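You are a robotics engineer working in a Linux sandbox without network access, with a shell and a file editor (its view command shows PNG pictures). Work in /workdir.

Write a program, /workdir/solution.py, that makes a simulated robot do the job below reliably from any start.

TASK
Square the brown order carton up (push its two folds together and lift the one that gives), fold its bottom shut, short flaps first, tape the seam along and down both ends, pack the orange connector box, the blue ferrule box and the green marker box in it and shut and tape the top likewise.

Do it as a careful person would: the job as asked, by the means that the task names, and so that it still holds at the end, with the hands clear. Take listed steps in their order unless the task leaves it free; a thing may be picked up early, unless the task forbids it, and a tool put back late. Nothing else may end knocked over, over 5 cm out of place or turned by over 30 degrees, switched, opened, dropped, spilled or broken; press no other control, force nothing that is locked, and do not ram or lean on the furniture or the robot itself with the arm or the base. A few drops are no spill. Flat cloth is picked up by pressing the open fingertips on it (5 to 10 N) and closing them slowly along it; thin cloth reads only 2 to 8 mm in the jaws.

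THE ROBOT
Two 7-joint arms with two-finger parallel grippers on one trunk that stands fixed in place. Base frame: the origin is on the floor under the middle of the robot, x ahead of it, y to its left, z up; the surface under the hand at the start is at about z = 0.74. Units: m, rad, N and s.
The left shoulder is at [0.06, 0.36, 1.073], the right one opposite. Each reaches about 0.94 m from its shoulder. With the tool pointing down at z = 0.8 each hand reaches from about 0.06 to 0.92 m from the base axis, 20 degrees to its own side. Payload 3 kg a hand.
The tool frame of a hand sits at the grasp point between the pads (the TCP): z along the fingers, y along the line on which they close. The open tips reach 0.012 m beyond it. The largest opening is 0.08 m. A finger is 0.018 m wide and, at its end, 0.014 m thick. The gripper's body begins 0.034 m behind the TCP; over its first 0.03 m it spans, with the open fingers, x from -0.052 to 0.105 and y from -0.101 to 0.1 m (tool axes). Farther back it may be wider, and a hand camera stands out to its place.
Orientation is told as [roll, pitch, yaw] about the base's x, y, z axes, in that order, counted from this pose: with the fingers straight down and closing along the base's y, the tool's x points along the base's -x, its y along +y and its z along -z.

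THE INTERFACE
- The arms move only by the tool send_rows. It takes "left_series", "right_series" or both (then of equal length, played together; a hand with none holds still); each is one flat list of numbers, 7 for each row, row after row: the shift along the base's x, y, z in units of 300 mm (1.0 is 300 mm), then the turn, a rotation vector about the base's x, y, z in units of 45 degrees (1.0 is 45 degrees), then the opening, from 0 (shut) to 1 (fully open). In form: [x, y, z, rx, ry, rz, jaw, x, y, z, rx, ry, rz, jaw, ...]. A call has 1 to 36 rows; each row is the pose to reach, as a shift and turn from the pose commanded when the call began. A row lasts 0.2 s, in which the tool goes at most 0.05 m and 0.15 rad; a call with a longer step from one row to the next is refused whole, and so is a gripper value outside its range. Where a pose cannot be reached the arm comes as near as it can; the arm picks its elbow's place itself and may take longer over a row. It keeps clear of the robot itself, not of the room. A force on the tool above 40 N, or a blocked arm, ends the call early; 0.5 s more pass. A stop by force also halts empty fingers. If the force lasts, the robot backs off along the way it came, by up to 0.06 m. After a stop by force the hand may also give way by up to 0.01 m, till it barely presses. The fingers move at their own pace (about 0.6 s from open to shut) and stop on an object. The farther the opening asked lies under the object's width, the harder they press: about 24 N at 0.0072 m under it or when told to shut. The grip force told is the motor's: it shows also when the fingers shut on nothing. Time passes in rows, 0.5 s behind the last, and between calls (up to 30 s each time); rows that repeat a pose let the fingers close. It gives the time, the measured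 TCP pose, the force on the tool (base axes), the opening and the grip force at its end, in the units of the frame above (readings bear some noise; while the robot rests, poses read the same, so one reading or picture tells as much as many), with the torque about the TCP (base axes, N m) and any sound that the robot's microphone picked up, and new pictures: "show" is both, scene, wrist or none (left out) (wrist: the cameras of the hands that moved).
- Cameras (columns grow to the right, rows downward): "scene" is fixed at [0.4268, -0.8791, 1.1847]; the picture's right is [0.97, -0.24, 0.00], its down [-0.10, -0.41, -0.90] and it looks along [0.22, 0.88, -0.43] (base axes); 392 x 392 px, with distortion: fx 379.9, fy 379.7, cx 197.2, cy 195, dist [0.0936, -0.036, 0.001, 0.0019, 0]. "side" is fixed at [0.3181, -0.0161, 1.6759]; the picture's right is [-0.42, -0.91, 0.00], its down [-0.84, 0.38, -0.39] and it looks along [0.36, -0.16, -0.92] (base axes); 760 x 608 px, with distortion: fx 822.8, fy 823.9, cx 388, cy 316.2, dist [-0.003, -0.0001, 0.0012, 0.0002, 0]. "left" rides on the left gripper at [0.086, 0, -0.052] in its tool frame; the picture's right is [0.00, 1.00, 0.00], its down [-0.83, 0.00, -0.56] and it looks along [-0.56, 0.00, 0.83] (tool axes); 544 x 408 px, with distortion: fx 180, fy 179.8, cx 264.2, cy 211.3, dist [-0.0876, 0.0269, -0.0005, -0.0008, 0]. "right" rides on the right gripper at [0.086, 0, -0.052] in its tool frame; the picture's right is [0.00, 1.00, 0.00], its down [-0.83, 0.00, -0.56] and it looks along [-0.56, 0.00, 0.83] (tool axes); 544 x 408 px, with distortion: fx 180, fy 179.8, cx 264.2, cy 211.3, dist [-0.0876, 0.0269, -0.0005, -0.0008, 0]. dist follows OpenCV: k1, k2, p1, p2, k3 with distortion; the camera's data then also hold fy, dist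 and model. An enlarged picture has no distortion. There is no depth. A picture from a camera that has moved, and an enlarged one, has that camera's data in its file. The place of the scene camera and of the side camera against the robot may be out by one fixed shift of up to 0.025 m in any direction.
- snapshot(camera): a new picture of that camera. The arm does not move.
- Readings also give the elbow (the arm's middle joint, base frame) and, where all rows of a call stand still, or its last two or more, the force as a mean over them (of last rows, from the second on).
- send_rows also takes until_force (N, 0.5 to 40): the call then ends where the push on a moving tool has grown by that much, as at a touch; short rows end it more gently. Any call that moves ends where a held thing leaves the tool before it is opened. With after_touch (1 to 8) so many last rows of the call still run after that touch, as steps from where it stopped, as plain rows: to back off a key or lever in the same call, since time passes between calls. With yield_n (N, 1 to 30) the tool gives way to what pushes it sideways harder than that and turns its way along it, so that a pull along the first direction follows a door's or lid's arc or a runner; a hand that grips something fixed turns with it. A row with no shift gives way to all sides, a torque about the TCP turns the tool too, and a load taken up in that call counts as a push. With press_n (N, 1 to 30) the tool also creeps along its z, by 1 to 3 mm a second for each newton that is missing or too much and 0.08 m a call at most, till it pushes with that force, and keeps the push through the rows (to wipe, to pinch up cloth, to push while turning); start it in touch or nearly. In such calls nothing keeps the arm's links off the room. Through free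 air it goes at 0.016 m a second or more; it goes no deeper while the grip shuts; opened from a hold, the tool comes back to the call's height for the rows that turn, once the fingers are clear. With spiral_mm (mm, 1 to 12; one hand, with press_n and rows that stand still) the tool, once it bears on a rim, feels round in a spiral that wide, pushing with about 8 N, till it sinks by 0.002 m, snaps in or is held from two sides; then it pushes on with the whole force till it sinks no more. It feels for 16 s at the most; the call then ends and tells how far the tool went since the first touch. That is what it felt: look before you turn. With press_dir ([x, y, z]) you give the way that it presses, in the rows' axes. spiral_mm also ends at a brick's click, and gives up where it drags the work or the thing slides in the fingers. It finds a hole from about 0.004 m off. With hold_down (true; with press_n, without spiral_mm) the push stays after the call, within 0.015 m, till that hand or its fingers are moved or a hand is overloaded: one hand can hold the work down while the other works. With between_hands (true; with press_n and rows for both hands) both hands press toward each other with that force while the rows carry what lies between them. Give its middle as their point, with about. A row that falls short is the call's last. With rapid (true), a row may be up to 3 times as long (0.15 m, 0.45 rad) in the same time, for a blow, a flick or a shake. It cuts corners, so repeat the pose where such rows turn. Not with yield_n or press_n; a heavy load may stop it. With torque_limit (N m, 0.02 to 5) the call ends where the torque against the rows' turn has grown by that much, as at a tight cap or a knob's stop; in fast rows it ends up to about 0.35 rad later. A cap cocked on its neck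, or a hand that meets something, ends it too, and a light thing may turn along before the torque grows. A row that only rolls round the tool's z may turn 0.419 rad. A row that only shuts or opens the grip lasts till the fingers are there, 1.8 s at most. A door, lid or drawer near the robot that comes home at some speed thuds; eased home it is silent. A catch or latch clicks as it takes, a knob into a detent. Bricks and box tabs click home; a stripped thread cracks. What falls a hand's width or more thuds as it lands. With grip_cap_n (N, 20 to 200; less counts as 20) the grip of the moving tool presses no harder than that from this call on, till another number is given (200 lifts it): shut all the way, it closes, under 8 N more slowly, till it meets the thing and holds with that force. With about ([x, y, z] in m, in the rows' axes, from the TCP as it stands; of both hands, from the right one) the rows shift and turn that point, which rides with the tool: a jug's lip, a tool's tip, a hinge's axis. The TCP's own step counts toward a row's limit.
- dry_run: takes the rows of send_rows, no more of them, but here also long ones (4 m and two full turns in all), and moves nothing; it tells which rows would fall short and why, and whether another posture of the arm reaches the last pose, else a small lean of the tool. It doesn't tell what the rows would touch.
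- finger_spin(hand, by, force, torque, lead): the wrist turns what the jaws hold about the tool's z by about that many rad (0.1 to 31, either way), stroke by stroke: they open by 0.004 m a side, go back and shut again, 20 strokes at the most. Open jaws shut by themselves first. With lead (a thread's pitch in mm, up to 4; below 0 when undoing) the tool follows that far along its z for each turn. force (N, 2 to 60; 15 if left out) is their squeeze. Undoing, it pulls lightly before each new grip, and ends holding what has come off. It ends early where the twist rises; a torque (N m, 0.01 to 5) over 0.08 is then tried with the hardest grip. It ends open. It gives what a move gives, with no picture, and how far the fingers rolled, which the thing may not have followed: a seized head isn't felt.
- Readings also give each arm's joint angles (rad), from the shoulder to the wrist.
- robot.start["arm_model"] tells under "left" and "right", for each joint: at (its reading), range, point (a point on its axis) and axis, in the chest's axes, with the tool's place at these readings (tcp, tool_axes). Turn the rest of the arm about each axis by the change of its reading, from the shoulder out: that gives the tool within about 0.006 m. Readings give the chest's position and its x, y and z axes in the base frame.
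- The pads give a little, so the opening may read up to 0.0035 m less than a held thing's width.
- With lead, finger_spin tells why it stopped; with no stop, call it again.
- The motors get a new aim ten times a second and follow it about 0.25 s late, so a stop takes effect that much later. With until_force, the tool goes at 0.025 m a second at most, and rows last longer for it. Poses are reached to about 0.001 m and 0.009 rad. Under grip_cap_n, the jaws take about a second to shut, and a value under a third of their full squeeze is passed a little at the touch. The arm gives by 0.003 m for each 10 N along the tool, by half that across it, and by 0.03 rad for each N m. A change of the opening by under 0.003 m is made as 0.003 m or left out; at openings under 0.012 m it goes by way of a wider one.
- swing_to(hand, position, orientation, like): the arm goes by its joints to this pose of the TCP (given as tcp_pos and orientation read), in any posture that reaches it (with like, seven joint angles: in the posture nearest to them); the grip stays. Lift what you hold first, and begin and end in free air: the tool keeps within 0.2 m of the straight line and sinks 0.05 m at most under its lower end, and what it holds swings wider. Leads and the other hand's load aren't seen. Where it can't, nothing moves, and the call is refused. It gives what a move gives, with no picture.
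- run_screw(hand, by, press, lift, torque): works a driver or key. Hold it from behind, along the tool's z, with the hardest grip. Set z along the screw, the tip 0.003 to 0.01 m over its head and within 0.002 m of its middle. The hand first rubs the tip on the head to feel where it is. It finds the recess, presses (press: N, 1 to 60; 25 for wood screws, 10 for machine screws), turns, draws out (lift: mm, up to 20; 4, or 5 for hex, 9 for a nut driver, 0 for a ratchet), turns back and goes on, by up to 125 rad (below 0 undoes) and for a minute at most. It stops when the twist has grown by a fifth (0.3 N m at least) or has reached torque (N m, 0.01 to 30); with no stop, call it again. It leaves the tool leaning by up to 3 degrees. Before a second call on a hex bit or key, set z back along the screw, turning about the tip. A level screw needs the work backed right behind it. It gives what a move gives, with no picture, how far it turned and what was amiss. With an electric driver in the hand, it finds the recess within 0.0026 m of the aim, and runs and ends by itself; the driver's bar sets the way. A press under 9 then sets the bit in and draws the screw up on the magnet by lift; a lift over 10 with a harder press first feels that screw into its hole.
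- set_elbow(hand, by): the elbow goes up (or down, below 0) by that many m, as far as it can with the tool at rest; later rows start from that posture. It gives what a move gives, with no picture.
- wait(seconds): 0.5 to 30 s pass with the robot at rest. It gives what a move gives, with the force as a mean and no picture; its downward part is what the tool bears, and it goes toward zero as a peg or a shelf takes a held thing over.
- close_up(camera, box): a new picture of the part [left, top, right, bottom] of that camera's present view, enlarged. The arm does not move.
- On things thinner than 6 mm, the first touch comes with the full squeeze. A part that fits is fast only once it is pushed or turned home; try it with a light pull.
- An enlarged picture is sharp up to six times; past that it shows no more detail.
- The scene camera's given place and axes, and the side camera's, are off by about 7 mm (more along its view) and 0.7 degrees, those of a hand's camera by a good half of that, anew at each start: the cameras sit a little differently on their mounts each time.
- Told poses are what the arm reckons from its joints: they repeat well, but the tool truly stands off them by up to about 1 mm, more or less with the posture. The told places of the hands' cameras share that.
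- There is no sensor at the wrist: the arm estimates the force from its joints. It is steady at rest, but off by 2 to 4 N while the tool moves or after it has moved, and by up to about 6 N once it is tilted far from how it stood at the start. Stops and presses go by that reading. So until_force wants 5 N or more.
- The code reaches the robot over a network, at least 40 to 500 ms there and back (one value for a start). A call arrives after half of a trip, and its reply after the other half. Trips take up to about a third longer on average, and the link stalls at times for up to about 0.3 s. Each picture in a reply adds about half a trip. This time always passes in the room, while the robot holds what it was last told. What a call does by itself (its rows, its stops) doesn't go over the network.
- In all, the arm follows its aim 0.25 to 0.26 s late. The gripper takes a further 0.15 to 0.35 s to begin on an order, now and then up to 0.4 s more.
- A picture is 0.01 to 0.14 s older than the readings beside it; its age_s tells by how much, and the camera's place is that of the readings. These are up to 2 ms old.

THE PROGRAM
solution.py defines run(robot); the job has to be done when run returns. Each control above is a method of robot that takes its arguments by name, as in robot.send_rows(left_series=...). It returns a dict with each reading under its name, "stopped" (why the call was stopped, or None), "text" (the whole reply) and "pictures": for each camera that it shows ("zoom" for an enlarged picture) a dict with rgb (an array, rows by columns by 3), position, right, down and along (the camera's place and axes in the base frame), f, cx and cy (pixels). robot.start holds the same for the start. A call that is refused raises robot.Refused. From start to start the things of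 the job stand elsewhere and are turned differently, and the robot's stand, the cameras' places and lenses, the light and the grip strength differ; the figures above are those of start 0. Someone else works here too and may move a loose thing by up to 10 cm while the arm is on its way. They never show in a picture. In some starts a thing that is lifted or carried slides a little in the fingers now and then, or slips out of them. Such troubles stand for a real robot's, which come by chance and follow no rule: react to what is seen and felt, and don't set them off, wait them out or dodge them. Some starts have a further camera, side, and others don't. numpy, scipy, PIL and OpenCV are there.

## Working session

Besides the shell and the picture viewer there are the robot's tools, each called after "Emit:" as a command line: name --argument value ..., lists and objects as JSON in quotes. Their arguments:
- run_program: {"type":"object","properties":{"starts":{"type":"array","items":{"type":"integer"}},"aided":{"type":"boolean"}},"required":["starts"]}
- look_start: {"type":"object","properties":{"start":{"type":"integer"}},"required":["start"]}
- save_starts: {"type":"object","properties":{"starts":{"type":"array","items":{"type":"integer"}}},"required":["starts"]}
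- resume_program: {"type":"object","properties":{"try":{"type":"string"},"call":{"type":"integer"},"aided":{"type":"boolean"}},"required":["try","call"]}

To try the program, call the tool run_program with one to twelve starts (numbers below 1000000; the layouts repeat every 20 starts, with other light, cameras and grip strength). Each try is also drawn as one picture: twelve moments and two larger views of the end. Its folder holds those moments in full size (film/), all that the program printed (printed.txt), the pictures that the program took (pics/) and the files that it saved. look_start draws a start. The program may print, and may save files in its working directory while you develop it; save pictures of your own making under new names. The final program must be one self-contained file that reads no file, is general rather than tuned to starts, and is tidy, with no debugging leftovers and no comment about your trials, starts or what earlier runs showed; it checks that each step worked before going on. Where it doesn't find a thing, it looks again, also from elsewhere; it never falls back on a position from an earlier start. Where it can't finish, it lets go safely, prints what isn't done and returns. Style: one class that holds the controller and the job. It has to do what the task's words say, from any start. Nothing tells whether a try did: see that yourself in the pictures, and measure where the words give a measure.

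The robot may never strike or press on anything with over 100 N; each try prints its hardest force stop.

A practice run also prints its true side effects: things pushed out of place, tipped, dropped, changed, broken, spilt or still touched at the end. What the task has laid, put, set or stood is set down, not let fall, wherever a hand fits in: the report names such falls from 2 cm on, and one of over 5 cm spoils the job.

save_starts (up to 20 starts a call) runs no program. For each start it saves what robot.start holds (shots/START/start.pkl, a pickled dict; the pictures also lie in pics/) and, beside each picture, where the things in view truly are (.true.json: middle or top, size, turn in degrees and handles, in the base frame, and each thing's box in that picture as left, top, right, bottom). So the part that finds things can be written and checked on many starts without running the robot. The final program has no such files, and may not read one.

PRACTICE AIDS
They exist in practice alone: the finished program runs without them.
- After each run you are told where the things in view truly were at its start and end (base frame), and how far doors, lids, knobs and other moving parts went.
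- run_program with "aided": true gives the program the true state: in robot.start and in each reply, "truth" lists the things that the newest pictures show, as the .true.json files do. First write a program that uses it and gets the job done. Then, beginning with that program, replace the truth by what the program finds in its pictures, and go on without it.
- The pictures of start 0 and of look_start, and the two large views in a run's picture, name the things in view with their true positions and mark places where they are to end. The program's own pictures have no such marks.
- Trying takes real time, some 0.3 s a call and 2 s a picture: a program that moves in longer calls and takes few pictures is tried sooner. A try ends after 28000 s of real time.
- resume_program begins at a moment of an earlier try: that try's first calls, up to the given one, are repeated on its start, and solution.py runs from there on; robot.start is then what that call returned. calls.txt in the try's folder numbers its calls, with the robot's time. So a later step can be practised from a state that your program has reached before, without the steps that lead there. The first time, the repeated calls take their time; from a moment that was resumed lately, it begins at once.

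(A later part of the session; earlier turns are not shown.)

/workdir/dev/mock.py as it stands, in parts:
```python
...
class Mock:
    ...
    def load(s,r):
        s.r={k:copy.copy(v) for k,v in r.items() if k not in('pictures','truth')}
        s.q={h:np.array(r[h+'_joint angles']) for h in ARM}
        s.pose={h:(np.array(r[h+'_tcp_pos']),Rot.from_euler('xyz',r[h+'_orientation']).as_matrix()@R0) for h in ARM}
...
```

```bash
cd /workdir && for s in 38 17; do tail -12 runs/042_start$s/log.txt | grep -v '^    [~s]' | cut -c1-200; done;  S=19 M="s/xx//" ./lgs 190 200 | sed -n '/hold_flaps/,$p' | grep -v overlook | sed 's/<[a-z_<>]*//; s/ M\[[^]]*\]//g' | cut -c1-150
```

```text
  File "solution.py", line 707, in run
    Dev(robot).run()
  File "solution.py", line 627, in run
  File "solution.py", line 499, in pack
    grip = self.pick_box(name, 17, 0.002)
  File "solution.py", line 253, in pick_box
    raise RuntimeError('could not take the ' + name)
RuntimeError: could not take the green marker box

  File "solution.py", line 707, in run
    Dev(robot).run()
  File "solution.py", line 627, in run
  File "solution.py", line 499, in pack
    grip = self.pick_box(name, 17, 0.002)
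  File "solution.py", line 253, in pick_box
    raise RuntimeError('could not take the ' + name)
RuntimeError: could not take the green marker box

#71 t162 hold_flaps |l p[0.584 0.141 0.938] e[1.4 -0.4 4.8] F[1. 3. 15.] 
#72 t164 take_gun |r p[0.48 -0.366 0.937] 
 gun [0.507, -0.33, 0.769] 30.0 0
#74 t165 take_gun |r p[0.478 -0.365 0.821] 
#75 t168 reach |r p[0.479 -0.365 0.767] 
#76 t170 take_gun |r p[0.479 -0.365 0.767] w21.9 g41 
#78 t176 lay_strip |r p[0.474 0.12 1.12] w21.9 g40 
#79 t180 lay_strip |r p[0.398 0.104 1.121] e[1. 0.7 -3.1] F[-2. 3. 6.] w21.9 g41 heard: rip, rip, rip 
#80 t188 lay_strip |r p[0.24 0.069 1.058] e[-0.8 -0.4 -4.6] w21.9 g41 heard: rip 
#81 t192 lay_strip |r p[0.2 0.06 0.997] e[-1.6 -1.1 -4.8] w21.9 g41 
#82 t195 lay_strip |r p[0.201 0.061 0.94] e[-2.6 -1. -5.1] F[-10. 3. -2.] w21.9 g41 heard: rip 
#83 t197 lay_strip |r p[0.277 0.077 1.027] e[-1.2 -0.8 -4.7] F[-6. 2. -3.] w21.9 g41 heard: snap 
#84 t199 lay_strip |r p[0.382 -0.075 1.115] e[-0.7 -1.2 -4.6] F[-3. 2. -5.] w21.9 g41 
#85 t205 lay_strip |r p[0.479 -0.366 0.886] 
#86 t207 tape_half |l p[0.583 0.142 1.054] |r p[0.45 -0.279 1.079] 
 bottom shut [0.487 0.12] 12.4 d [1. -1.] 0.3 z 0.871 0.871 kbf=90 ktf=1 fbf=90 ftf=1 lbf=91 lw=88 rbf=93 
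#93 t224 shift |l p[0.527 0.228 0.912] |r p[0.471 0.011 0.912] e[-0.1 -1.8 0.2] 
#94 t225 shift |l p[0.55 0.236 1.011] |r p[0.45 0.003 1.011] 
 bottom shut [0.502 0.1205] 109.3 d [2. 1.] 7.3 z 0.871 0.871 kbf=90 ktf=1 fbf=90 ftf=1 lbf=91 lw=88 rbf=93 
#99 t238 shift |l p[0.553 0.219 0.911] |r p[0.448 0.021 0.911] 
#100 t240 shift |l p[0.586 0.213 1.011] |r p[0.414 0.026 1.011] 
 bottom shut [0.4995 0.1195] 14.2 d [-1. -1.] 2.2 z 0.871 0.871 kbf=90 fbf=90 ftf=1 lbf=90 lw=88 rbf=90 
#105 t246 tape_half |r p[0.45 -0.28 1.08] 
#107 t253 hold_flaps |l p[0.595 0.143 0.938] e[0.7 -0.6 4.8] F[-1. 3. 11.] 
#108 t254 take_gun |r p[0.479 -0.366 0.937] 
 gun [0.506, -0.33, 0.769] 30.0 0
#110 t256 take_gun |r p[0.478 -0.366 0.822] 
#111 t259 reach |r p[0.479 -0.366 0.767] 
#112 t261 take_gun |r p[0.478 -0.366 0.767] w21.9 g41 
#114 t267 lay_strip |r p[0.487 0.118 1.12] w21.9 g41 
#115 t271 lay_strip |r p[0.412 0.099 1.122] e[1.2 -0.2 -2.2] F[-1. 1. 6.] w21.9 g41 heard: rip, rip, rip 
#116 t279 lay_strip |r p[0.254 0.06 1.058] e[-1.5 -0.2 -5.] w21.9 g42 
#117 t283 lay_strip |r p[0.215 0.05 0.996] e[-2. 0.1 -5.2] F[-7. 1. -4.] w21.9 g41 heard: rip 
#118 t286 lay_strip |r p[0.216 0.05 0.94] e[-3.3 0.1 -5.4] F[-10. -1. -4.] w21.9 g42 heard: rip 
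#119 t288 lay_strip |r p[0.291 0.069 1.028] e[-2.1 -0.2 -3.8] F[-10. 1. -3.] w21.9 g41 heard: snap 
#120 t290 lay_strip |r p[0.402 -0.078 1.115] e[-1. 0. -4.8] F[-3. 2. -5.] w21.9 g41 
#121 t296 lay_strip |r p[0.479 -0.366 0.887] 
#122 t298 tape_half |l p[0.594 0.143 1.054] |r p[0.45 -0.28 1.08] 
 bottom shut [0.5 0.119] 14.5 d [1. -1.] 0.3 z 0.871 0.871 kbf=90 fbf=90 ftf=1 lbf=90 lw=88 rbf=90 
#131 t315 turn_over |l p[0.48 0.214 0.861] e[-0.2 2.7 0.4] F[-0. 6. 1.] |r p[0.529 0.026 0.86] e[1.5 -2.2 -0.4] F[-1. -5. -0.] 
#132 t319 roll |l p[0.437 0.202 0.853] F[-2. 13. -1.] |r p[0.486 0.014 0.854] F[-2. -12. -0.] 
#133 t321 turn_over |l p[0.432 0.214 0.851] e[-0.1 -5.2 0.7] |r p[0.486 0.005 0.85] e[-3.3 6.4 -0.3] 
#134 t327 turn_over |l p[0.435 0.204 0.869] e[-0.8 3.6 -0.4] F[-3. 9. 6.] |r p[0.484 0.014 0.87] e[1.2 -3.3 0.4] F[-1. -6. 3.] 
#135 t331 roll |l p[0.454 0.206 0.808] F[-6. 14. 1.] |r p[0.507 0.019 0.808] F[4. -7. 0.] 
#136 t335 turn_over |l p[0.43 0.307 0.992] e[2. -5.4 0.1] |r p[0.526 -0.078 0.992] e[-5.6 6.7 -0.2] 
 top open [0.4615 0.112] 11.9 d [-4. 2.] -2.7 z 0.792 0.792 kbf=90 fbf=90 ftf=1 lbf=90 lw=88 rbf=90 
#140 t348 spread_top |l p[0.443 0.201 0.954] |r p[0.481 0.024 0.954] 
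#141 t349 spread_top |l p[0.448 0.18 0.992] |r p[0.476 0.044 0.991] 
#142 t356 spread_top |l p[0.559 0.133 0.991] |r p[0.365 0.092 0.992] 
 top spread [0.4615 0.1115] 10.0 d [0. -1.] -1.9 z 0.792 0.792 kbf=90 ktf=-44 fbf=90 ftf=-44 lbf=90 ltf=-43 lw=88 rbf=90 rtf=-43 
#147 t364 pack |r p[0.45 -0.28 1.08] 
#148 t367 pack |l p[0.72 0.325 1.] 
#149 t368 pick_box |l p[0.719 0.325 0.87] 
 green marker box [0.721, 0.325, 0.756] 90.0 0
#151 t371 pick_box |l p[0.72 0.326 0.799] 
#152 t372 reach |l p[0.72 0.326 0.794] e[-1.2 0.7 24.] stopped in row 2 (left hand): the force on the tool changed by as much as was asked; the comman
#153 t374 pick_box |l p[0.722 0.324 0.869] 
#154 t376 pick_box |l p[0.722 0.324 0.87] 
 green marker box [0.721, 0.325, 0.756] 90.0 0
#156 t378 pick_box |l p[0.721 0.324 0.8] 
#157 t380 reach |l p[0.721 0.324 0.778] e[-0.2 -1.4 7.5] stopped in row 2 (left hand): the force on the tool changed by as much as was asked; the comm
#158 t382 pick_box |l p[0.722 0.325 0.87] 
#159 t383 pick_box |l p[0.722 0.324 0.871] 
 green marker box [0.721, 0.325, 0.756] 90.0 0
#161 t385 pick_box |l p[0.722 0.326 0.8] 
#162 t387 reach |l p[0.722 0.326 0.773] e[1.3 1.3 2.6] 
 green marker box [0.721, 0.325, 0.756] 90.0 0
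#164 t389 pick_box |l p[0.721 0.326 0.77] w46.2 g40 
#165 t394 pack |l p[0.52 0.128 0.789] 
#166 t397 pack |l p[0.521 0.127 0.989] e[1.4 0. 0.1] 
#167 t400 pack |l p[0.801 0.324 1.001] 
#168 t402 pick_box |l p[0.801 0.325 0.871] 
 blue ferrule box [0.802, 0.324, 0.758] -90.0 0
#170 t403 pick_box |l p[0.802 0.324 0.805] e[0.5 0.5 1.3] 
#171 t405 reach |l p[0.803 0.324 0.775] 
 blue ferrule box [0.802, 0.324, 0.758] -90.0 0
#173 t407 pick_box |l p[0.802 0.324 0.775] w48.3 g40 
#174 t413 pack |l p[0.412 0.108 0.794] 
#175 t415 pack |l p[0.412 0.108 0.994] 
#176 t417 pack |l p[0.64 0.325 1.001] 
#177 t418 pick_box |l p[0.641 0.326 0.871] 
 orange connector box [0.638, 0.326, 0.76] 90.0 0
#179 t420 pick_box |l p[0.639 0.327 0.808] 
#180 t422 reach |l p[0.639 0.327 0.778] 
 orange connector box [0.638, 0.326, 0.76] 90.0 0
#182 t424 pick_box |l p[0.639 0.326 0.778] w50.5 g41 
#183 t429 pack |l p[0.464 0.117 0.795] 
#184 t431 pack |l p[0.464 0.118 0.994] 
 top spread [0.4615 0.1115] 10.0 d [0. 0.] 0.0 z 0.792 0.792 kbf=90 ktf=-44 fbf=90 ftf=-44 lbf=90 ltf=-43 lw=88 rbf=90 rtf=-43 
#189 t444 fold_top |l p[0.526 0.123 0.846] |r p[0.397 0.099 0.847] e[1.1 -0.5 1.7] 
#190 t446 fold_top |l p[0.611 0.138 0.988] |r p[0.311 0.085 0.988] 
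 top shorts in [0.462 0.112] 7.7 d [1. 1.] -2.3 z 0.792 0.792 kbf=90 ktf=-44 fbf=90 ftf=-44 lbf=90 ltf=56 lw=88 rbf=90 rtf=56 
#194 t455 fold_top |l p[0.457 0.152 0.854] |r p[0.488 -0.08 0.861] 
#195 t460 fold_top |r p[0.468 0.074 0.877] e[0.9 -2.1 1.4] F[-3. -3. 5.] 
#196 t468 fold_top |l p[0.457 0.149 0.876] e[0.1 1.3 0.4] 
#197 t471 press_long_flaps |l p[0.449 0.209 0.976] |r p[0.476 0.016 0.976] 
 top folded [0.461 0.1155] 7.9 d [-1. 4.] 0.3 z 0.792 0.792 kbf=90 ktf=42 fbf=90 ftf=40 lbf=90 ltf=89 lw=88 rbf=90 rtf=89 
#201 t483 shift |l p[0.585 0.214 0.934] |r p[0.414 0.027 0.934] 
 top folded [0.498 0.12] 12.4 d [-2. 0.] 0.4 z 0.792 0.792 kbf=90 ktf=42 fbf=90 ftf=40 lbf=90 ltf=89 lw=88 rbf=90 rtf=89 
#206 t490 tape_half |r p[0.45 -0.28 1.08] 
#208 t497 hold_flaps |l p[0.594 0.141 0.86] e[0.5 -0.1 3.5] F[-0. 0. 10.] 
#209 t500 take_gun |r p[0.478 -0.365 0.937] 
 gun [0.507, -0.331, 0.769] 29.0 0
#211 t501 take_gun |r p[0.478 -0.366 0.822] 
#212 t504 reach |r p[0.478 -0.365 0.767] 
#213 t506 take_gun |r p[0.478 -0.366 0.767] w21.9 g41 
#215 t512 lay_strip |r p[0.484 0.12 1.043] w21.9 g41 
#216 t516 lay_strip |r p[0.409 0.103 1.043] e[0.9 0.8 -3.5] F[-3. 3. 8.] w21.9 g41 heard: rip, rip, rip 
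#217 t524 lay_strip |r p[0.251 0.068 0.98] e[-1.6 0.1 -5.1] w21.9 g41 heard: rip 
#218 t528 lay_strip |r p[0.211 0.06 0.919] e[-2.6 0.1 -4.8] F[-7. 2. -5.] w21.9 g41 
#219 t531 lay_strip |r p[0.211 0.06 0.864] e[-4.1 -0.2 -4.5] F[-9. -1. -1.] w21.9 g41 heard: rip, snap, rip 
#220 t533 lay_strip |r p[0.288 0.075 0.95] e[-2.1 -1.1 -4.1] F[-5. 0. -4.] w21.9 g41 heard: rip, snap 
#221 t535 lay_strip |r p[0.394 -0.075 1.037] e[-1.4 -0.4 -5.1] w21.9 g41 
#222 t541 lay_strip |r p[0.479 -0.366 0.888] 
#223 t543 tape_half |l p[0.594 0.142 0.975] |r p[0.45 -0.28 1.08] 
 top shut [0.498 0.121] 12.4 d [0. 1.] 0.0 z 0.792 0.792 kbf=90 ktf=90 fbf=90 ftf=90 lbf=90 ltf=90 lw=88 rbf=90 rtf=90 
#230 t560 shift |l p[0.528 0.229 0.834] e[0.7 1.6 0.1] F[-1. 5. 1.] |r p[0.474 0.011 0.834] e[1.6 -1.5 0.4] 
#231 t561 shift |l p[0.55 0.236 0.934] |r p[0.45 0.004 0.934] 
 top shut [0.501 0.1205] 104.0 d [1. 1.] 2.0 z 0.792 0.792 kbf=90 ktf=90 fbf=90 ftf=90 lbf=90 ltf=90 lw=88 rbf=90 rtf=90 
#236 t574 shift |l p[0.566 0.21 0.834] |r p[0.434 0.029 0.834] 
#237 t576 shift |l p[0.586 0.213 0.934] |r p[0.415 0.026 0.934] 
 top shut [0.5015 0.12] 15.0 d [2. 0.] 3.0 z 0.792 0.792 kbf=90 ktf=90 fbf=90 ftf=90 lbf=90 ltf=90 lw=88 rbf=90 rtf=90 
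#244 t586 tape_half |r p[0.45 -0.28 1.08] 
#246 t593 hold_flaps |l p[0.596 0.145 0.859] e[-0.2 0.1 3.2] F[-2. 2. 11.] 
#247 t594 take_gun |r p[0.479 -0.367 0.937] 
 gun [0.507, -0.33, 0.769] 29.0 0
#249 t596 take_gun |r p[0.478 -0.366 0.822] 
#250 t599 reach |r p[0.479 -0.365 0.767] 
#251 t601 take_gun |r p[0.478 -0.365 0.767] w21.9 g41 
#253 t607 lay_strip |r p[0.489 0.119 1.043] F[-5. 1. -3.] w21.9 g41 
#254 t611 lay_strip |r p[0.413 0.099 1.043] e[0.3 1. -3.4] F[-0. 2. 7.] w21.9 g41 heard: rip, rip, rip 
#255 t619 lay_strip |r p[0.257 0.056 0.98] e[-1. -1.4 -5.] F[-4. 2. -6.] w21.9 g41 heard: rip 
#256 t623 lay_strip |r p[0.218 0.046 0.919] e[-1.4 -1.2 -5.3] F[-8. 1. -6.] w21.9 g41 
#257 t626 lay_strip |r p[0.219 0.046 0.863] e[-2.8 -0.9 -5.1] F[-8. -0. -3.] w21.9 g41 heard: rip, snap, rip 
#258 t628 lay_strip |r p[0.295 0.066 0.95] e[-1.1 -0.9 -4.4] w21.9 g41 heard: snap 
#259 t630 lay_strip |r p[0.407 -0.08 1.037] e[-0.7 -0.8 -4.8] F[-4. 2. -6.] w21.9 g41 
#260 t636 lay_strip |r p[0.478 -0.366 0.887] 
#261 t638 tape_half |l p[0.596 0.145 0.976] |r p[0.45 -0.28 1.08] 
 top shut [0.5025 0.1205] 14.7 d [1. 1.] -0.2 z 0.792 0.792 kbf=90 ktf=90 fbf=90 ftf=90 lbf=90 ltf=90 lw=88 rbf=90 rtf=90 
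```

View /workdir/runs/042_start19/film.png

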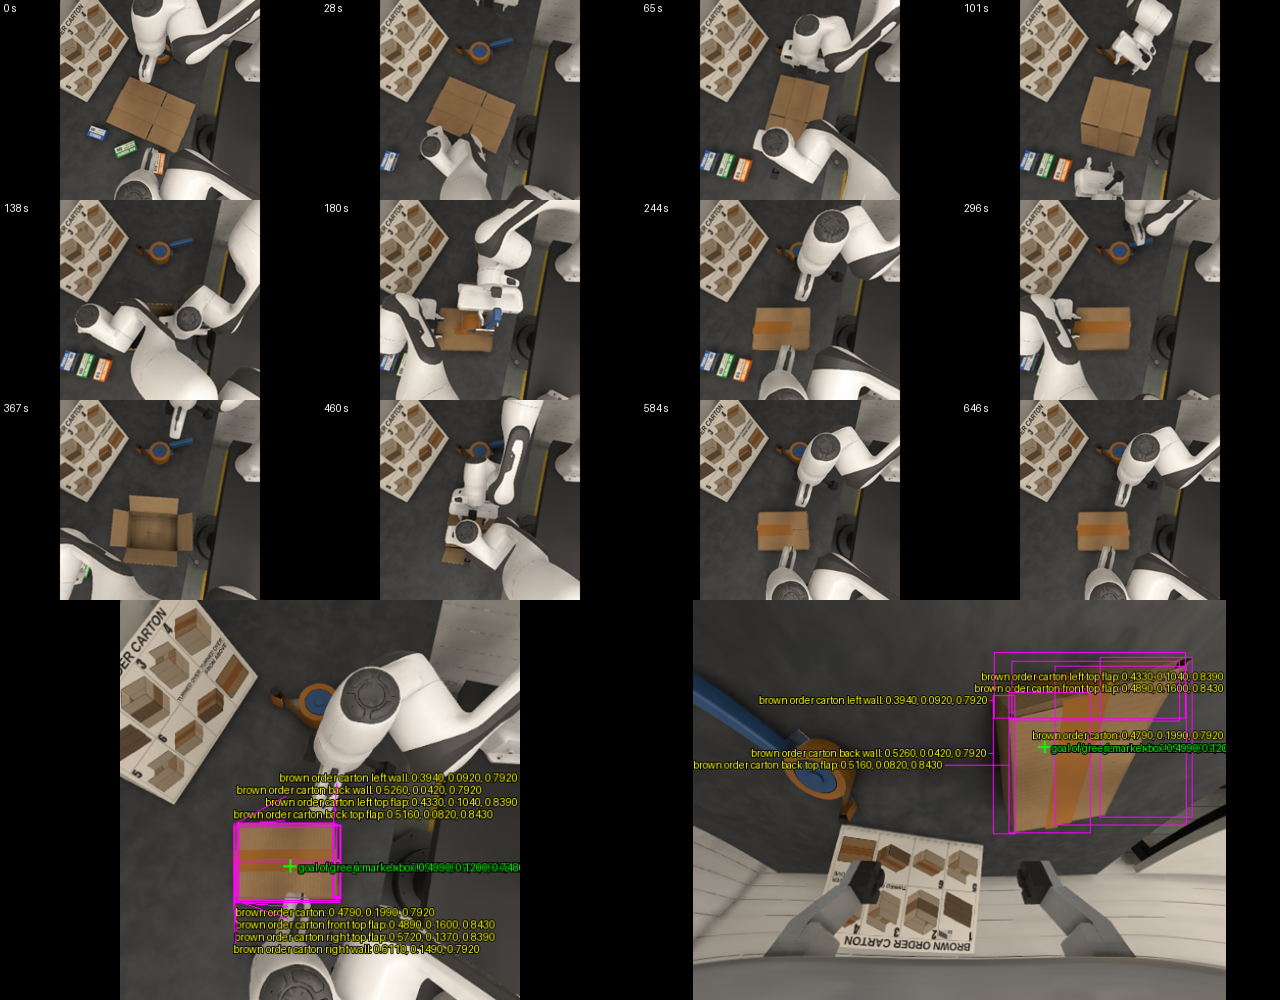

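```bash
cd /workdir && ls runs/042_start19/views | tr '\n' ' '; cat > dev/vv.py <<'E'
import sys,pickle,glob,numpy as np,cv2
# vv.py out cols scale file[:idx[:l,t,r,b]]...
out,cols,sc=sys.argv[1],int(sys.argv[2]),float(sys.argv[3]); ims=[]
for a in sys.argv[4:]:
    f,*o=a.split(':')
    for g in sorted(glob.glob(f)):
        P=pickle.load(open(g,'rb'))[1]
        for i,p in enumerate(P):
            if o and o[0] and int(o[0])!=i: continue
            im=p['rgb'][...,::-1]
            if len(o)>1: l,t,r,b=map(int,o[1].split(',')); im=im[t:b,l:r]
            im=cv2.resize(np.ascontiguousarray(im),None,fx=sc,fy=sc,interpolation=cv2.INTER_CUBIC if sc>1 else cv2.INTER_AREA)
            cv2.putText(im,g.split('start')[1].replace('/views/',' ')[:-4]+' %d'%i,(2,12),0,.42,(0,255,255),1); ims.append(im)
h,w=max(i.shape[0] for i in ims),max(i.shape[1] for i in ims); R=-(-len(ims)//cols); S=np.zeros((R*h,cols*w,3),np.uint8)
for k,i in enumerate(ims): S[k//cols*h:k//cols*h+i.shape[0],k%cols*w:k%cols*w+i.shape[1]]=i
cv2.imwrite(out,S)
E
python dev/vv.py v.png 4 1.15 'runs/042_start19/views/*shut.pkl:0:180,0,500,240' 'runs/042_start19/views/*shut.pkl:1:60,0,380,240'
```

```text
01_all.pkl 02_blue_ferrule_box.pkl 03_blue_ferrule_box.pkl 04_green_marker_box.pkl 05_green_marker_box.pkl 06_orange_connector_box.pkl 07_orange_connector_box.pkl 08_flat.pkl 09_flat.pkl 10_flat.pkl 11_lying.pkl 12_bottom_open.pkl 13_bottom_open.pkl 14_bottom_folded.pkl 15_gun.pkl 16_held.pkl 17_bottom_shut.pkl 18_bottom_shut.pkl 19_bottom_shut.pkl 20_gun.pkl 21_held.pkl 22_bottom_shut.pkl 23_top_open.pkl 24_top_spread.pkl 25_green_marker_box.pkl 26_green_marker_box.pkl 27_green_marker_box.pkl 28_green_marker_box.pkl 29_blue_ferrule_box.pkl 30_blue_ferrule_box.pkl 31_orange_connector_box.pkl 32_orange_connector_box.pkl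 33_top_spread.pkl 34_top_shorts_in.pkl 35_top_folded.pkl 36_top_folded.pkl 37_gun.pkl 38_held.pkl 39_top_shut.pkl 40_top_shut.pkl 41_top_shut.pkl 42_gun.pkl 43_held.pkl 44_top_shut.pkl 
```

View /workdir/v.png

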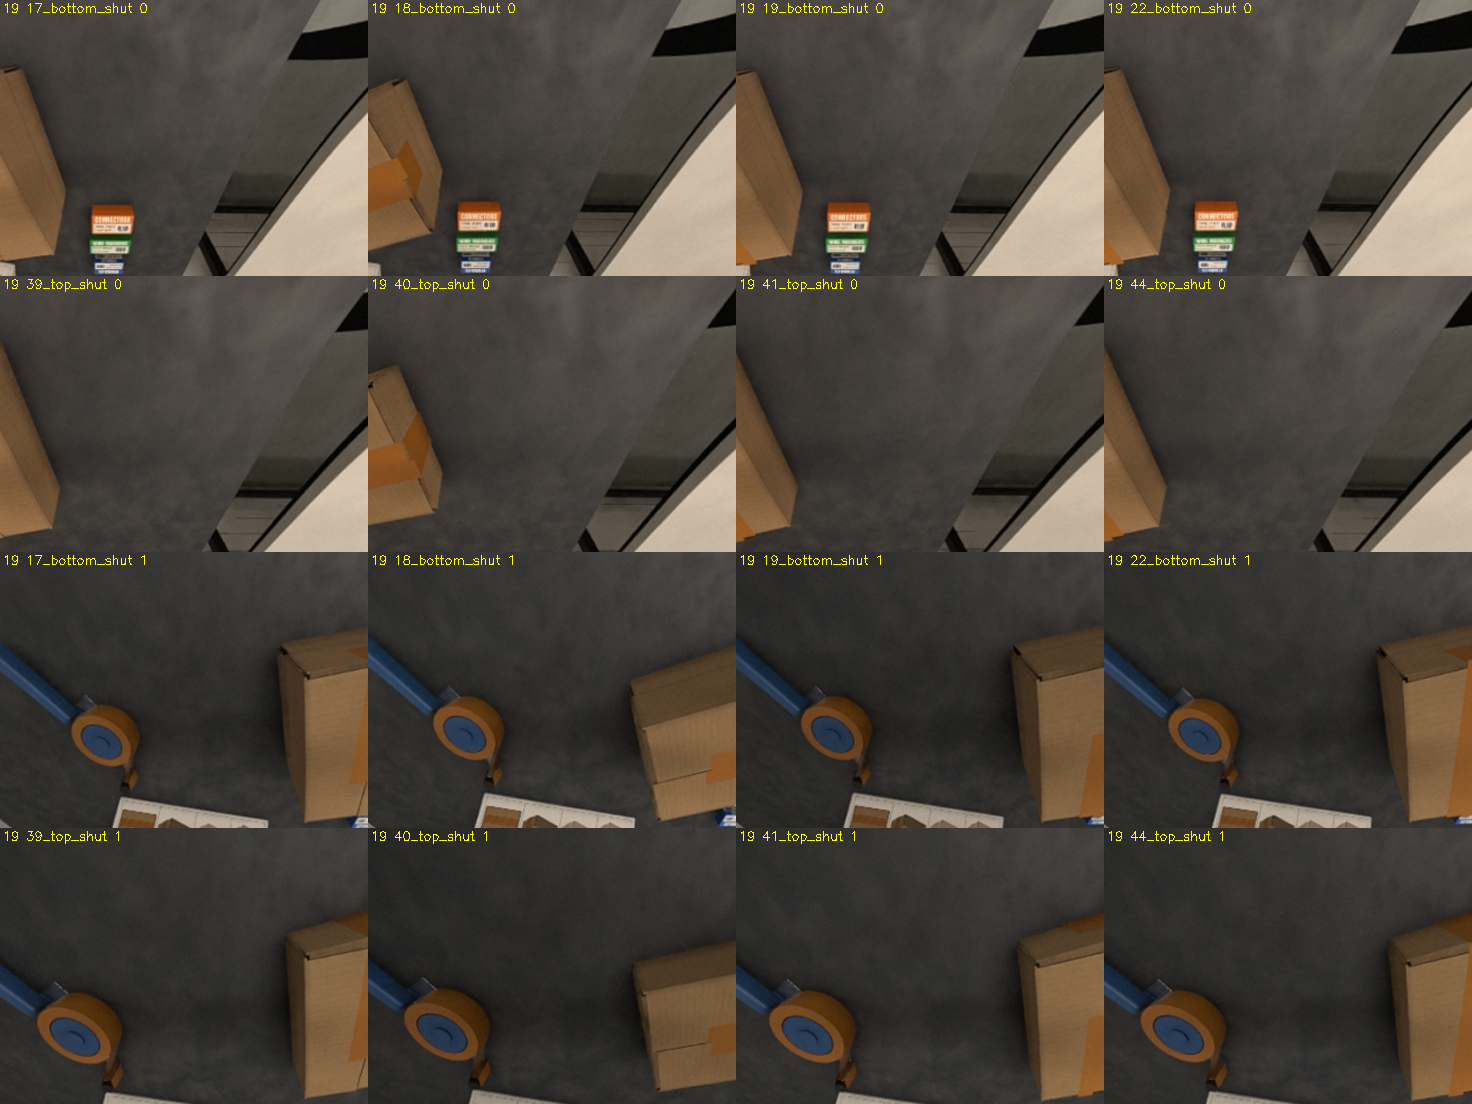

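```bash
cd /workdir && python dev/vv.py v.png 3 2.4 'runs/042_start19/views/18*shut.pkl:0:50,30,260,240' 'runs/042_start19/views/40*shut.pkl:0:50,30,260,240' 'runs/042_start19/views/44*shut.pkl:1:290,30,500,240' 'runs/042_start12/views/*shut.pkl:0:50,30,260,240' && python - <<'E'
import cv2
im=cv2.imread('/workdir/v.png'); h=504
import numpy as np
top=im[:h]; r=np.hstack([im[h:2*h,h:2*h],im[2*h:3*h,2*h:3*h],im[3*h:4*h,h:2*h]])
cv2.imwrite('/workdir/v.png',np.vstack([top,r]))
E
grep -E "heard|box \[" runs/042_start12/log.txt | sed 's/<[a-z_<>]*//; s/ M\[[^]]*\]//g' | cut -c1-170
```

```text
    green marker box [0.735, 0.05, 0.756] -55.0 0
    green marker box [0.761, -0.021, 0.756] -55.0 0
    green marker box [0.761, -0.021, 0.756] -55.0 0
    green marker box [0.761, -0.021, 0.756] -55.0 0
    blue ferrule box [0.574, 0.065, 0.758] -179.0 0
    blue ferrule box [0.574, 0.065, 0.758] -179.0 0
    blue ferrule box [0.581, 0.082, 0.758] 174.0 0
    blue ferrule box [0.581, 0.082, 0.758] 174.0 0
    blue ferrule box [0.581, 0.082, 0.758] 174.0 0
    orange connector box [0.429, 0.093, 0.76] -53.0 0
    orange connector box [0.429, 0.093, 0.76] -53.0 0
#90 t188 lay_strip |r p[0.396 0.105 1.122] e[ 0.3  0.7 -1.9] F[ 7.  3. 10.] w21.9 g36 heard: rip, rip, rip 
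#91 t196 lay_strip |r p[0.238 0.071 1.059] e[-1.2 -0.1 -3.5] w21.9 g36 heard: rip, rip 
#92 t200 lay_strip |r p[0.199 0.062 0.998] e[-1.3 -1.3 -3.9] w22.1 g36 heard: rip 
#93 t203 lay_strip |r p[0.199 0.063 0.942] e[-3.1 -0.9 -3.3] w22.1 g36 heard: rip 
#94 t205 lay_strip |r p[0.276 0.079 1.029] e[-1.1 -0.2 -2.5] w21.9 g36 heard: snap 
#126 t278 lay_strip |r p[0.411 0.1   1.122] e[ 0.6 -0.2 -2. ] F[5. 2. 7.] w21.9 g36 heard: rip, rip, rip 
#127 t286 lay_strip |r p[0.254 0.061 1.06 ] e[-1.5 -0.2 -2.9] w21.9 g37 heard: rip 
#129 t292 lay_strip |r p[0.215 0.052 0.941] e[-3.5 -0.3 -4.2] w22.1 g36 heard: rip 
#130 t294 lay_strip |r p[0.291 0.071 1.029] e[-1.5  0.  -3.1] w21.9 g36 heard: snap 
    green marker box [0.799, 0.324, 0.756] -90.0 0
    green marker box [0.799, 0.324, 0.756] -90.0 0
    green marker box [0.799, 0.324, 0.756] -90.0 0
    blue ferrule box [0.724, 0.326, 0.758] 90.0 0
    blue ferrule box [0.724, 0.326, 0.758] 90.0 0
    orange connector box [0.64, 0.326, 0.76] -90.0 0
    orange connector box [0.64, 0.326, 0.76] -90.0 0
    orange connector box [0.645, 0.314, 0.76] -91.0 0
    orange connector box [0.645, 0.314, 0.76] -91.0 0
    orange connector box [0.645, 0.314, 0.76] -91.0 0
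#234 t518 lay_strip |r p[0.407 0.099 1.043] e[ 0.3  0.3 -4.1] F[5. 2. 5.] w21.9 g36 heard: rip, rip, rip 
#237 t533 lay_strip |r p[0.214 0.051 0.865] e[-0.1 -0.5 -2.6] w22.1 g36 heard: rip 
#238 t535 lay_strip |r p[0.289 0.069 0.952] e[-0.  -0.7 -2.2] w21.9 g36 heard: snap, rip 
#239 t538 lay_strip |r p[ 0.398 -0.079  1.039] e[-0.1 -0.6 -3.1] w21.9 g37 heard: snap 
#272 t613 lay_strip |r p[0.411 0.099 1.044] e[ 0.2 -0.3 -3.2] F[3. 1. 7.] w21.9 g36 heard: rip, rip, rip 
#274 t624 lay_strip |r p[0.215 0.049 0.921] e[-1.7 -0.1 -2.9] w22.1 g36 heard: rip 
#275 t627 lay_strip |r p[0.216 0.048 0.864] e[-3.2 -1.7 -4.1] w22.1 g36 heard: rip, snap, rip 
#276 t629 lay_strip |r p[0.292 0.068 0.951] e[-0.8 -1.2 -3.4] w22.1 g36 heard: rip, snap 
```

View /workdir/v.png

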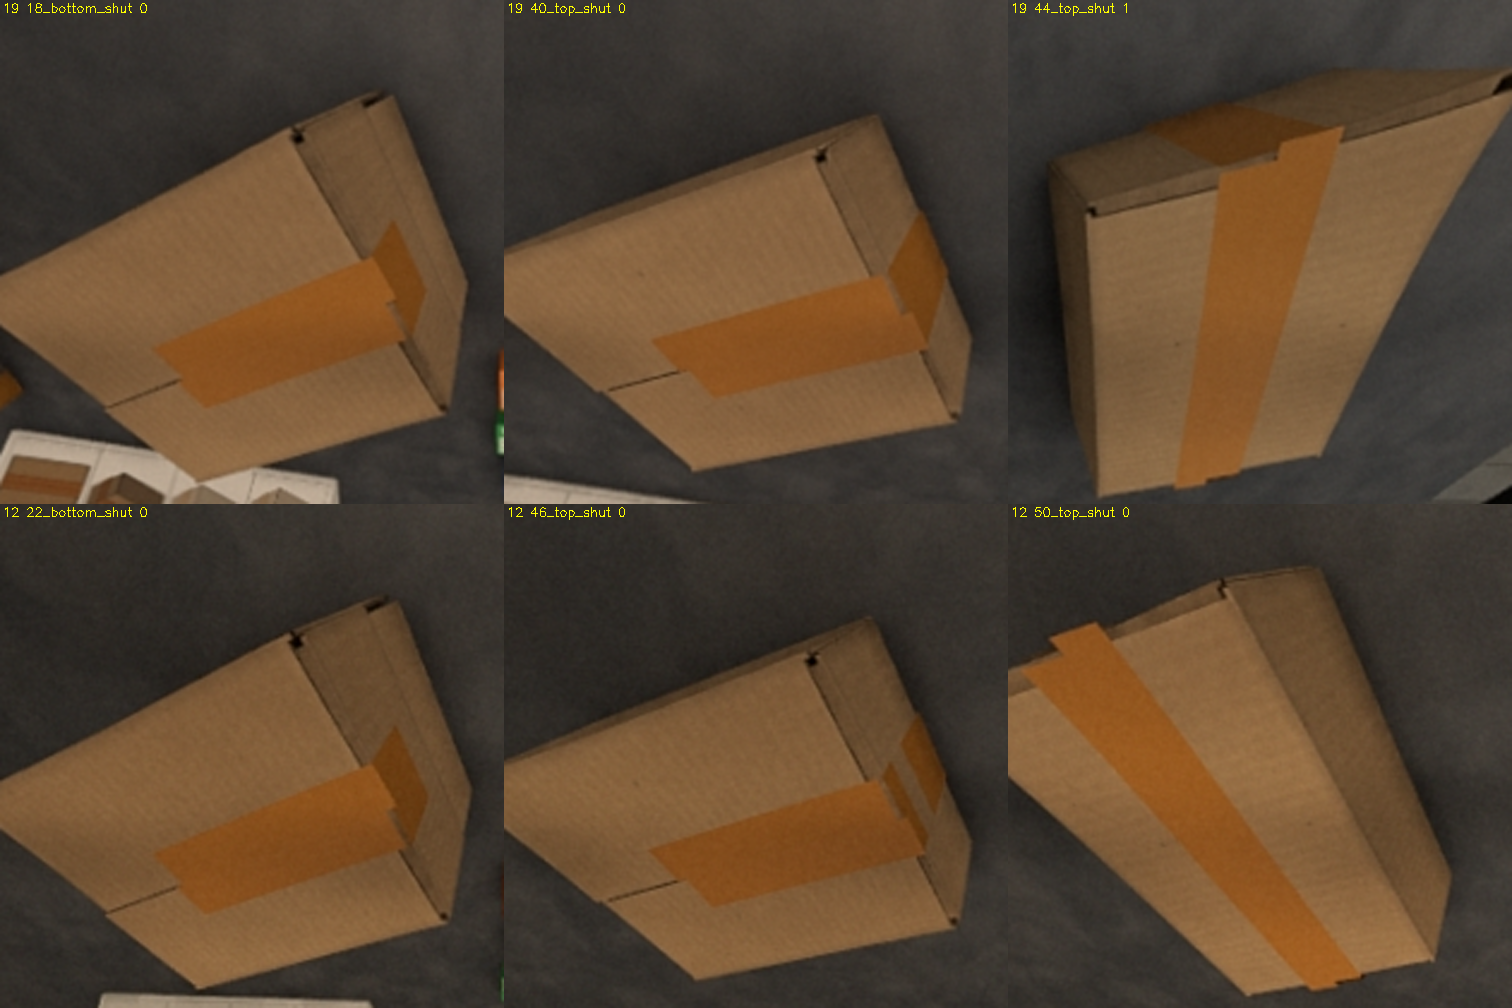

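```bash
cd /workdir && grep -A22 "^#226" runs/042_start12/log.txt | grep -v overlook | sed 's/<[a-z_<>]*//' | cut -c1-170; grep -h "shut \[" runs/042_start*/log.txt | cut -c1-60; grep -h -B1 -A2 "left the tool" runs/042_start12/log.txt | cut -c1-220
```

```text
#226 t500 hold_flaps |l p[0.591 0.143 0.86 ] e[0.8 0.2 3.7] F[ 2.  0. 12.] 
#227 t502 take_gun |r p[ 0.527 -0.53   0.937] 
    gun [0.562, -0.5, 0.769] 18.0 0
#229 t504 take_gun |r p[ 0.527 -0.529  0.822] 
#230 t506 reach |r p[ 0.527 -0.529  0.767] 
#231 t508 take_gun |r p[ 0.527 -0.529  0.767] w21.9 g36 M[-0.3  0.4 -0. ] 
#233 t514 lay_strip |r p[0.483 0.118 1.043] w21.9 g36 M[-0.6  0.5  0.2] 
#234 t518 lay_strip |r p[0.407 0.099 1.043] e[ 0.3  0.3 -4.1] F[5. 2. 5.] w21.9 g36 M[-0.4  0.2  0.3] heard: rip, rip, rip 
#235 t526 lay_strip |r p[0.25  0.06  0.982] e[-0.8 -0.4 -2.7] w21.9 g36 M[-0.6  0.6 -0. ] 
#236 t530 lay_strip |r p[0.211 0.05  0.923] e[-1.3 -0.1 -1.4] w21.9 g36 M[-0.4  0.2  0.3] 
#237 t533 lay_strip |r p[0.214 0.051 0.865] e[-0.1 -0.5 -2.6] w22.1 g36 M[-0.8  0.5  0.1] heard: rip 
#238 t535 lay_strip |r p[0.289 0.069 0.952] e[-0.  -0.7 -2.2] w21.9 g36 M[-0.6  0.7  0.1] heard: snap, rip 
#239 t538 lay_strip |r p[ 0.398 -0.079  1.039] e[-0.1 -0.6 -3.1] w21.9 g37 M[-0.5  0.6  0.1] heard: snap 
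#240 t543 lay_strip |r p[ 0.526 -0.53   0.887] F[ 5.  1. -2.] 
#241 t545 tape_half |l p[0.59  0.143 0.976] |r p[ 0.45  -0.281  1.08 ] 
    top shut [0.4985 0.1215] 13.2 d [3. 3.] -0.7 z 0.792 0.792 kbf=90 ktf=90 kw=92 fbf=90 ftf=90 lbf=90 ltf=90 lw=88 rbf=90 rtf=90 rw=88
#248 t562 shift |l p[0.528 0.23  0.834] e[0.6 1.9 0.5] |r p[0.473 0.01  0.835] e[ 0.7 -2.2  0.7] 
#249 t564 shift |l p[0.55  0.237 0.934] |r p[0.45  0.004 0.934] 
    top shut [0.5005 0.121 ] 105.3 d [0. 1.] 3.3 z 0.792 0.792 kbf=90 ktf=90 kw=92 fbf=90 ftf=90 lbf=90 ltf=90 lw=88 rbf=90 rtf=90 rw=88
#254 t576 shift |l p[0.553 0.219 0.834] |r p[0.447 0.021 0.834] 
    bottom shut [0.486  0.1205] 12.2 d [ 1. -1.] 0.3 z 0.871
    bottom shut [0.5005 0.1195] 109.1 d [ 1. -0.] 7.1 z 0.87
    bottom shut [0.4995 0.12  ] 14.0 d [-1.  0.] 2.0 z 0.871
    bottom shut [0.5005 0.1195] 14.2 d [ 1. -1.] 0.2 z 0.871
    top shut [0.4985 0.1215] 13.2 d [3. 3.] -0.7 z 0.792 0.7
    top shut [0.5005 0.121 ] 105.3 d [0. 1.] 3.3 z 0.792 0.7
    top shut [0.4995 0.12  ] 14.5 d [-1.  0.] 2.5 z 0.792 0.
    top shut [0.5005 0.121 ] 14.5 d [1. 1.] 0.0 z 0.792 0.79
    bottom shut [0.4865 0.12  ] 11.9 d [ 0. -1.] 0.3 z 0.871
    bottom shut [0.502 0.12 ] 109.2 d [2. 0.] 7.2 z 0.871 0.
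    bottom shut [0.5005 0.12  ] 14.0 d [0. 0.] 2.0 z 0.871 0
    bottom shut [0.5015 0.119 ] 14.5 d [ 1. -1.] 0.5 z 0.871
    bottom shut [0.487 0.12 ] 12.4 d [ 1. -1.] 0.3 z 0.871 0
    bottom shut [0.502  0.1205] 109.3 d [2. 1.] 7.3 z 0.871 
    bottom shut [0.4995 0.1195] 14.2 d [-1. -1.] 2.2 z 0.871
    bottom shut [0.5   0.119] 14.5 d [ 1. -1.] 0.3 z 0.871 0
    top shut [0.498 0.121] 12.4 d [0. 1.] 0.0 z 0.792 0.792 
    top shut [0.501  0.1205] 104.0 d [1. 1.] 2.0 z 0.792 0.7
    top shut [0.5015 0.12  ] 15.0 d [2. 0.] 3.0 z 0.792 0.79
    top shut [0.5025 0.1205] 14.7 d [1. 1.] -0.2 z 0.792 0.7
    bottom shut [0.488  0.1205] 12.2 d [1. 0.] 0.1 z 0.871 0
    bottom shut [0.5    0.1195] 109.3 d [ 0. -0.] 7.3 z 0.87
    bottom shut [0.5  0.12] 13.4 d [0. 0.] 1.4 z 0.871 0.871
    bottom shut [0.5005 0.1195] 13.7 d [ 0. -1.] 0.3 z 0.871
#25 t35 pick_box<park_box |l p[0.573 0.066 0.765] w48.8 g36 M[ 0.  0. -0.] 
#26 t36 park_box<clear_work_place |l p[0.604 0.12  0.816] e[-116.4 -205.5  -40.3] stopped in row 5 (left hand): the held thing left the tool; the commanded pose is now the measured one
#27 t38 recover_box<park_box |l p[0.603 0.12  1.04 ] 
    blue ferrule box [0.581, 0.082, 0.758] 174.0 0
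--
#190 t417 pick_box<pack |l p[0.64  0.326 0.778] w50.7 g36 M[ 0.1 -0.  -0.1] 
#191 t419 pack<<module> |l p[0.636 0.322 0.949] e[173.1 206.4 155.2] stopped in row 6 (left hand): the held thing left the tool; the commanded pose is now the measured one
#192 t420 recover_box<pack |l p[0.636 0.321 1.04 ] 
    orange connector box [0.645, 0.314, 0.76] -91.0 0
```

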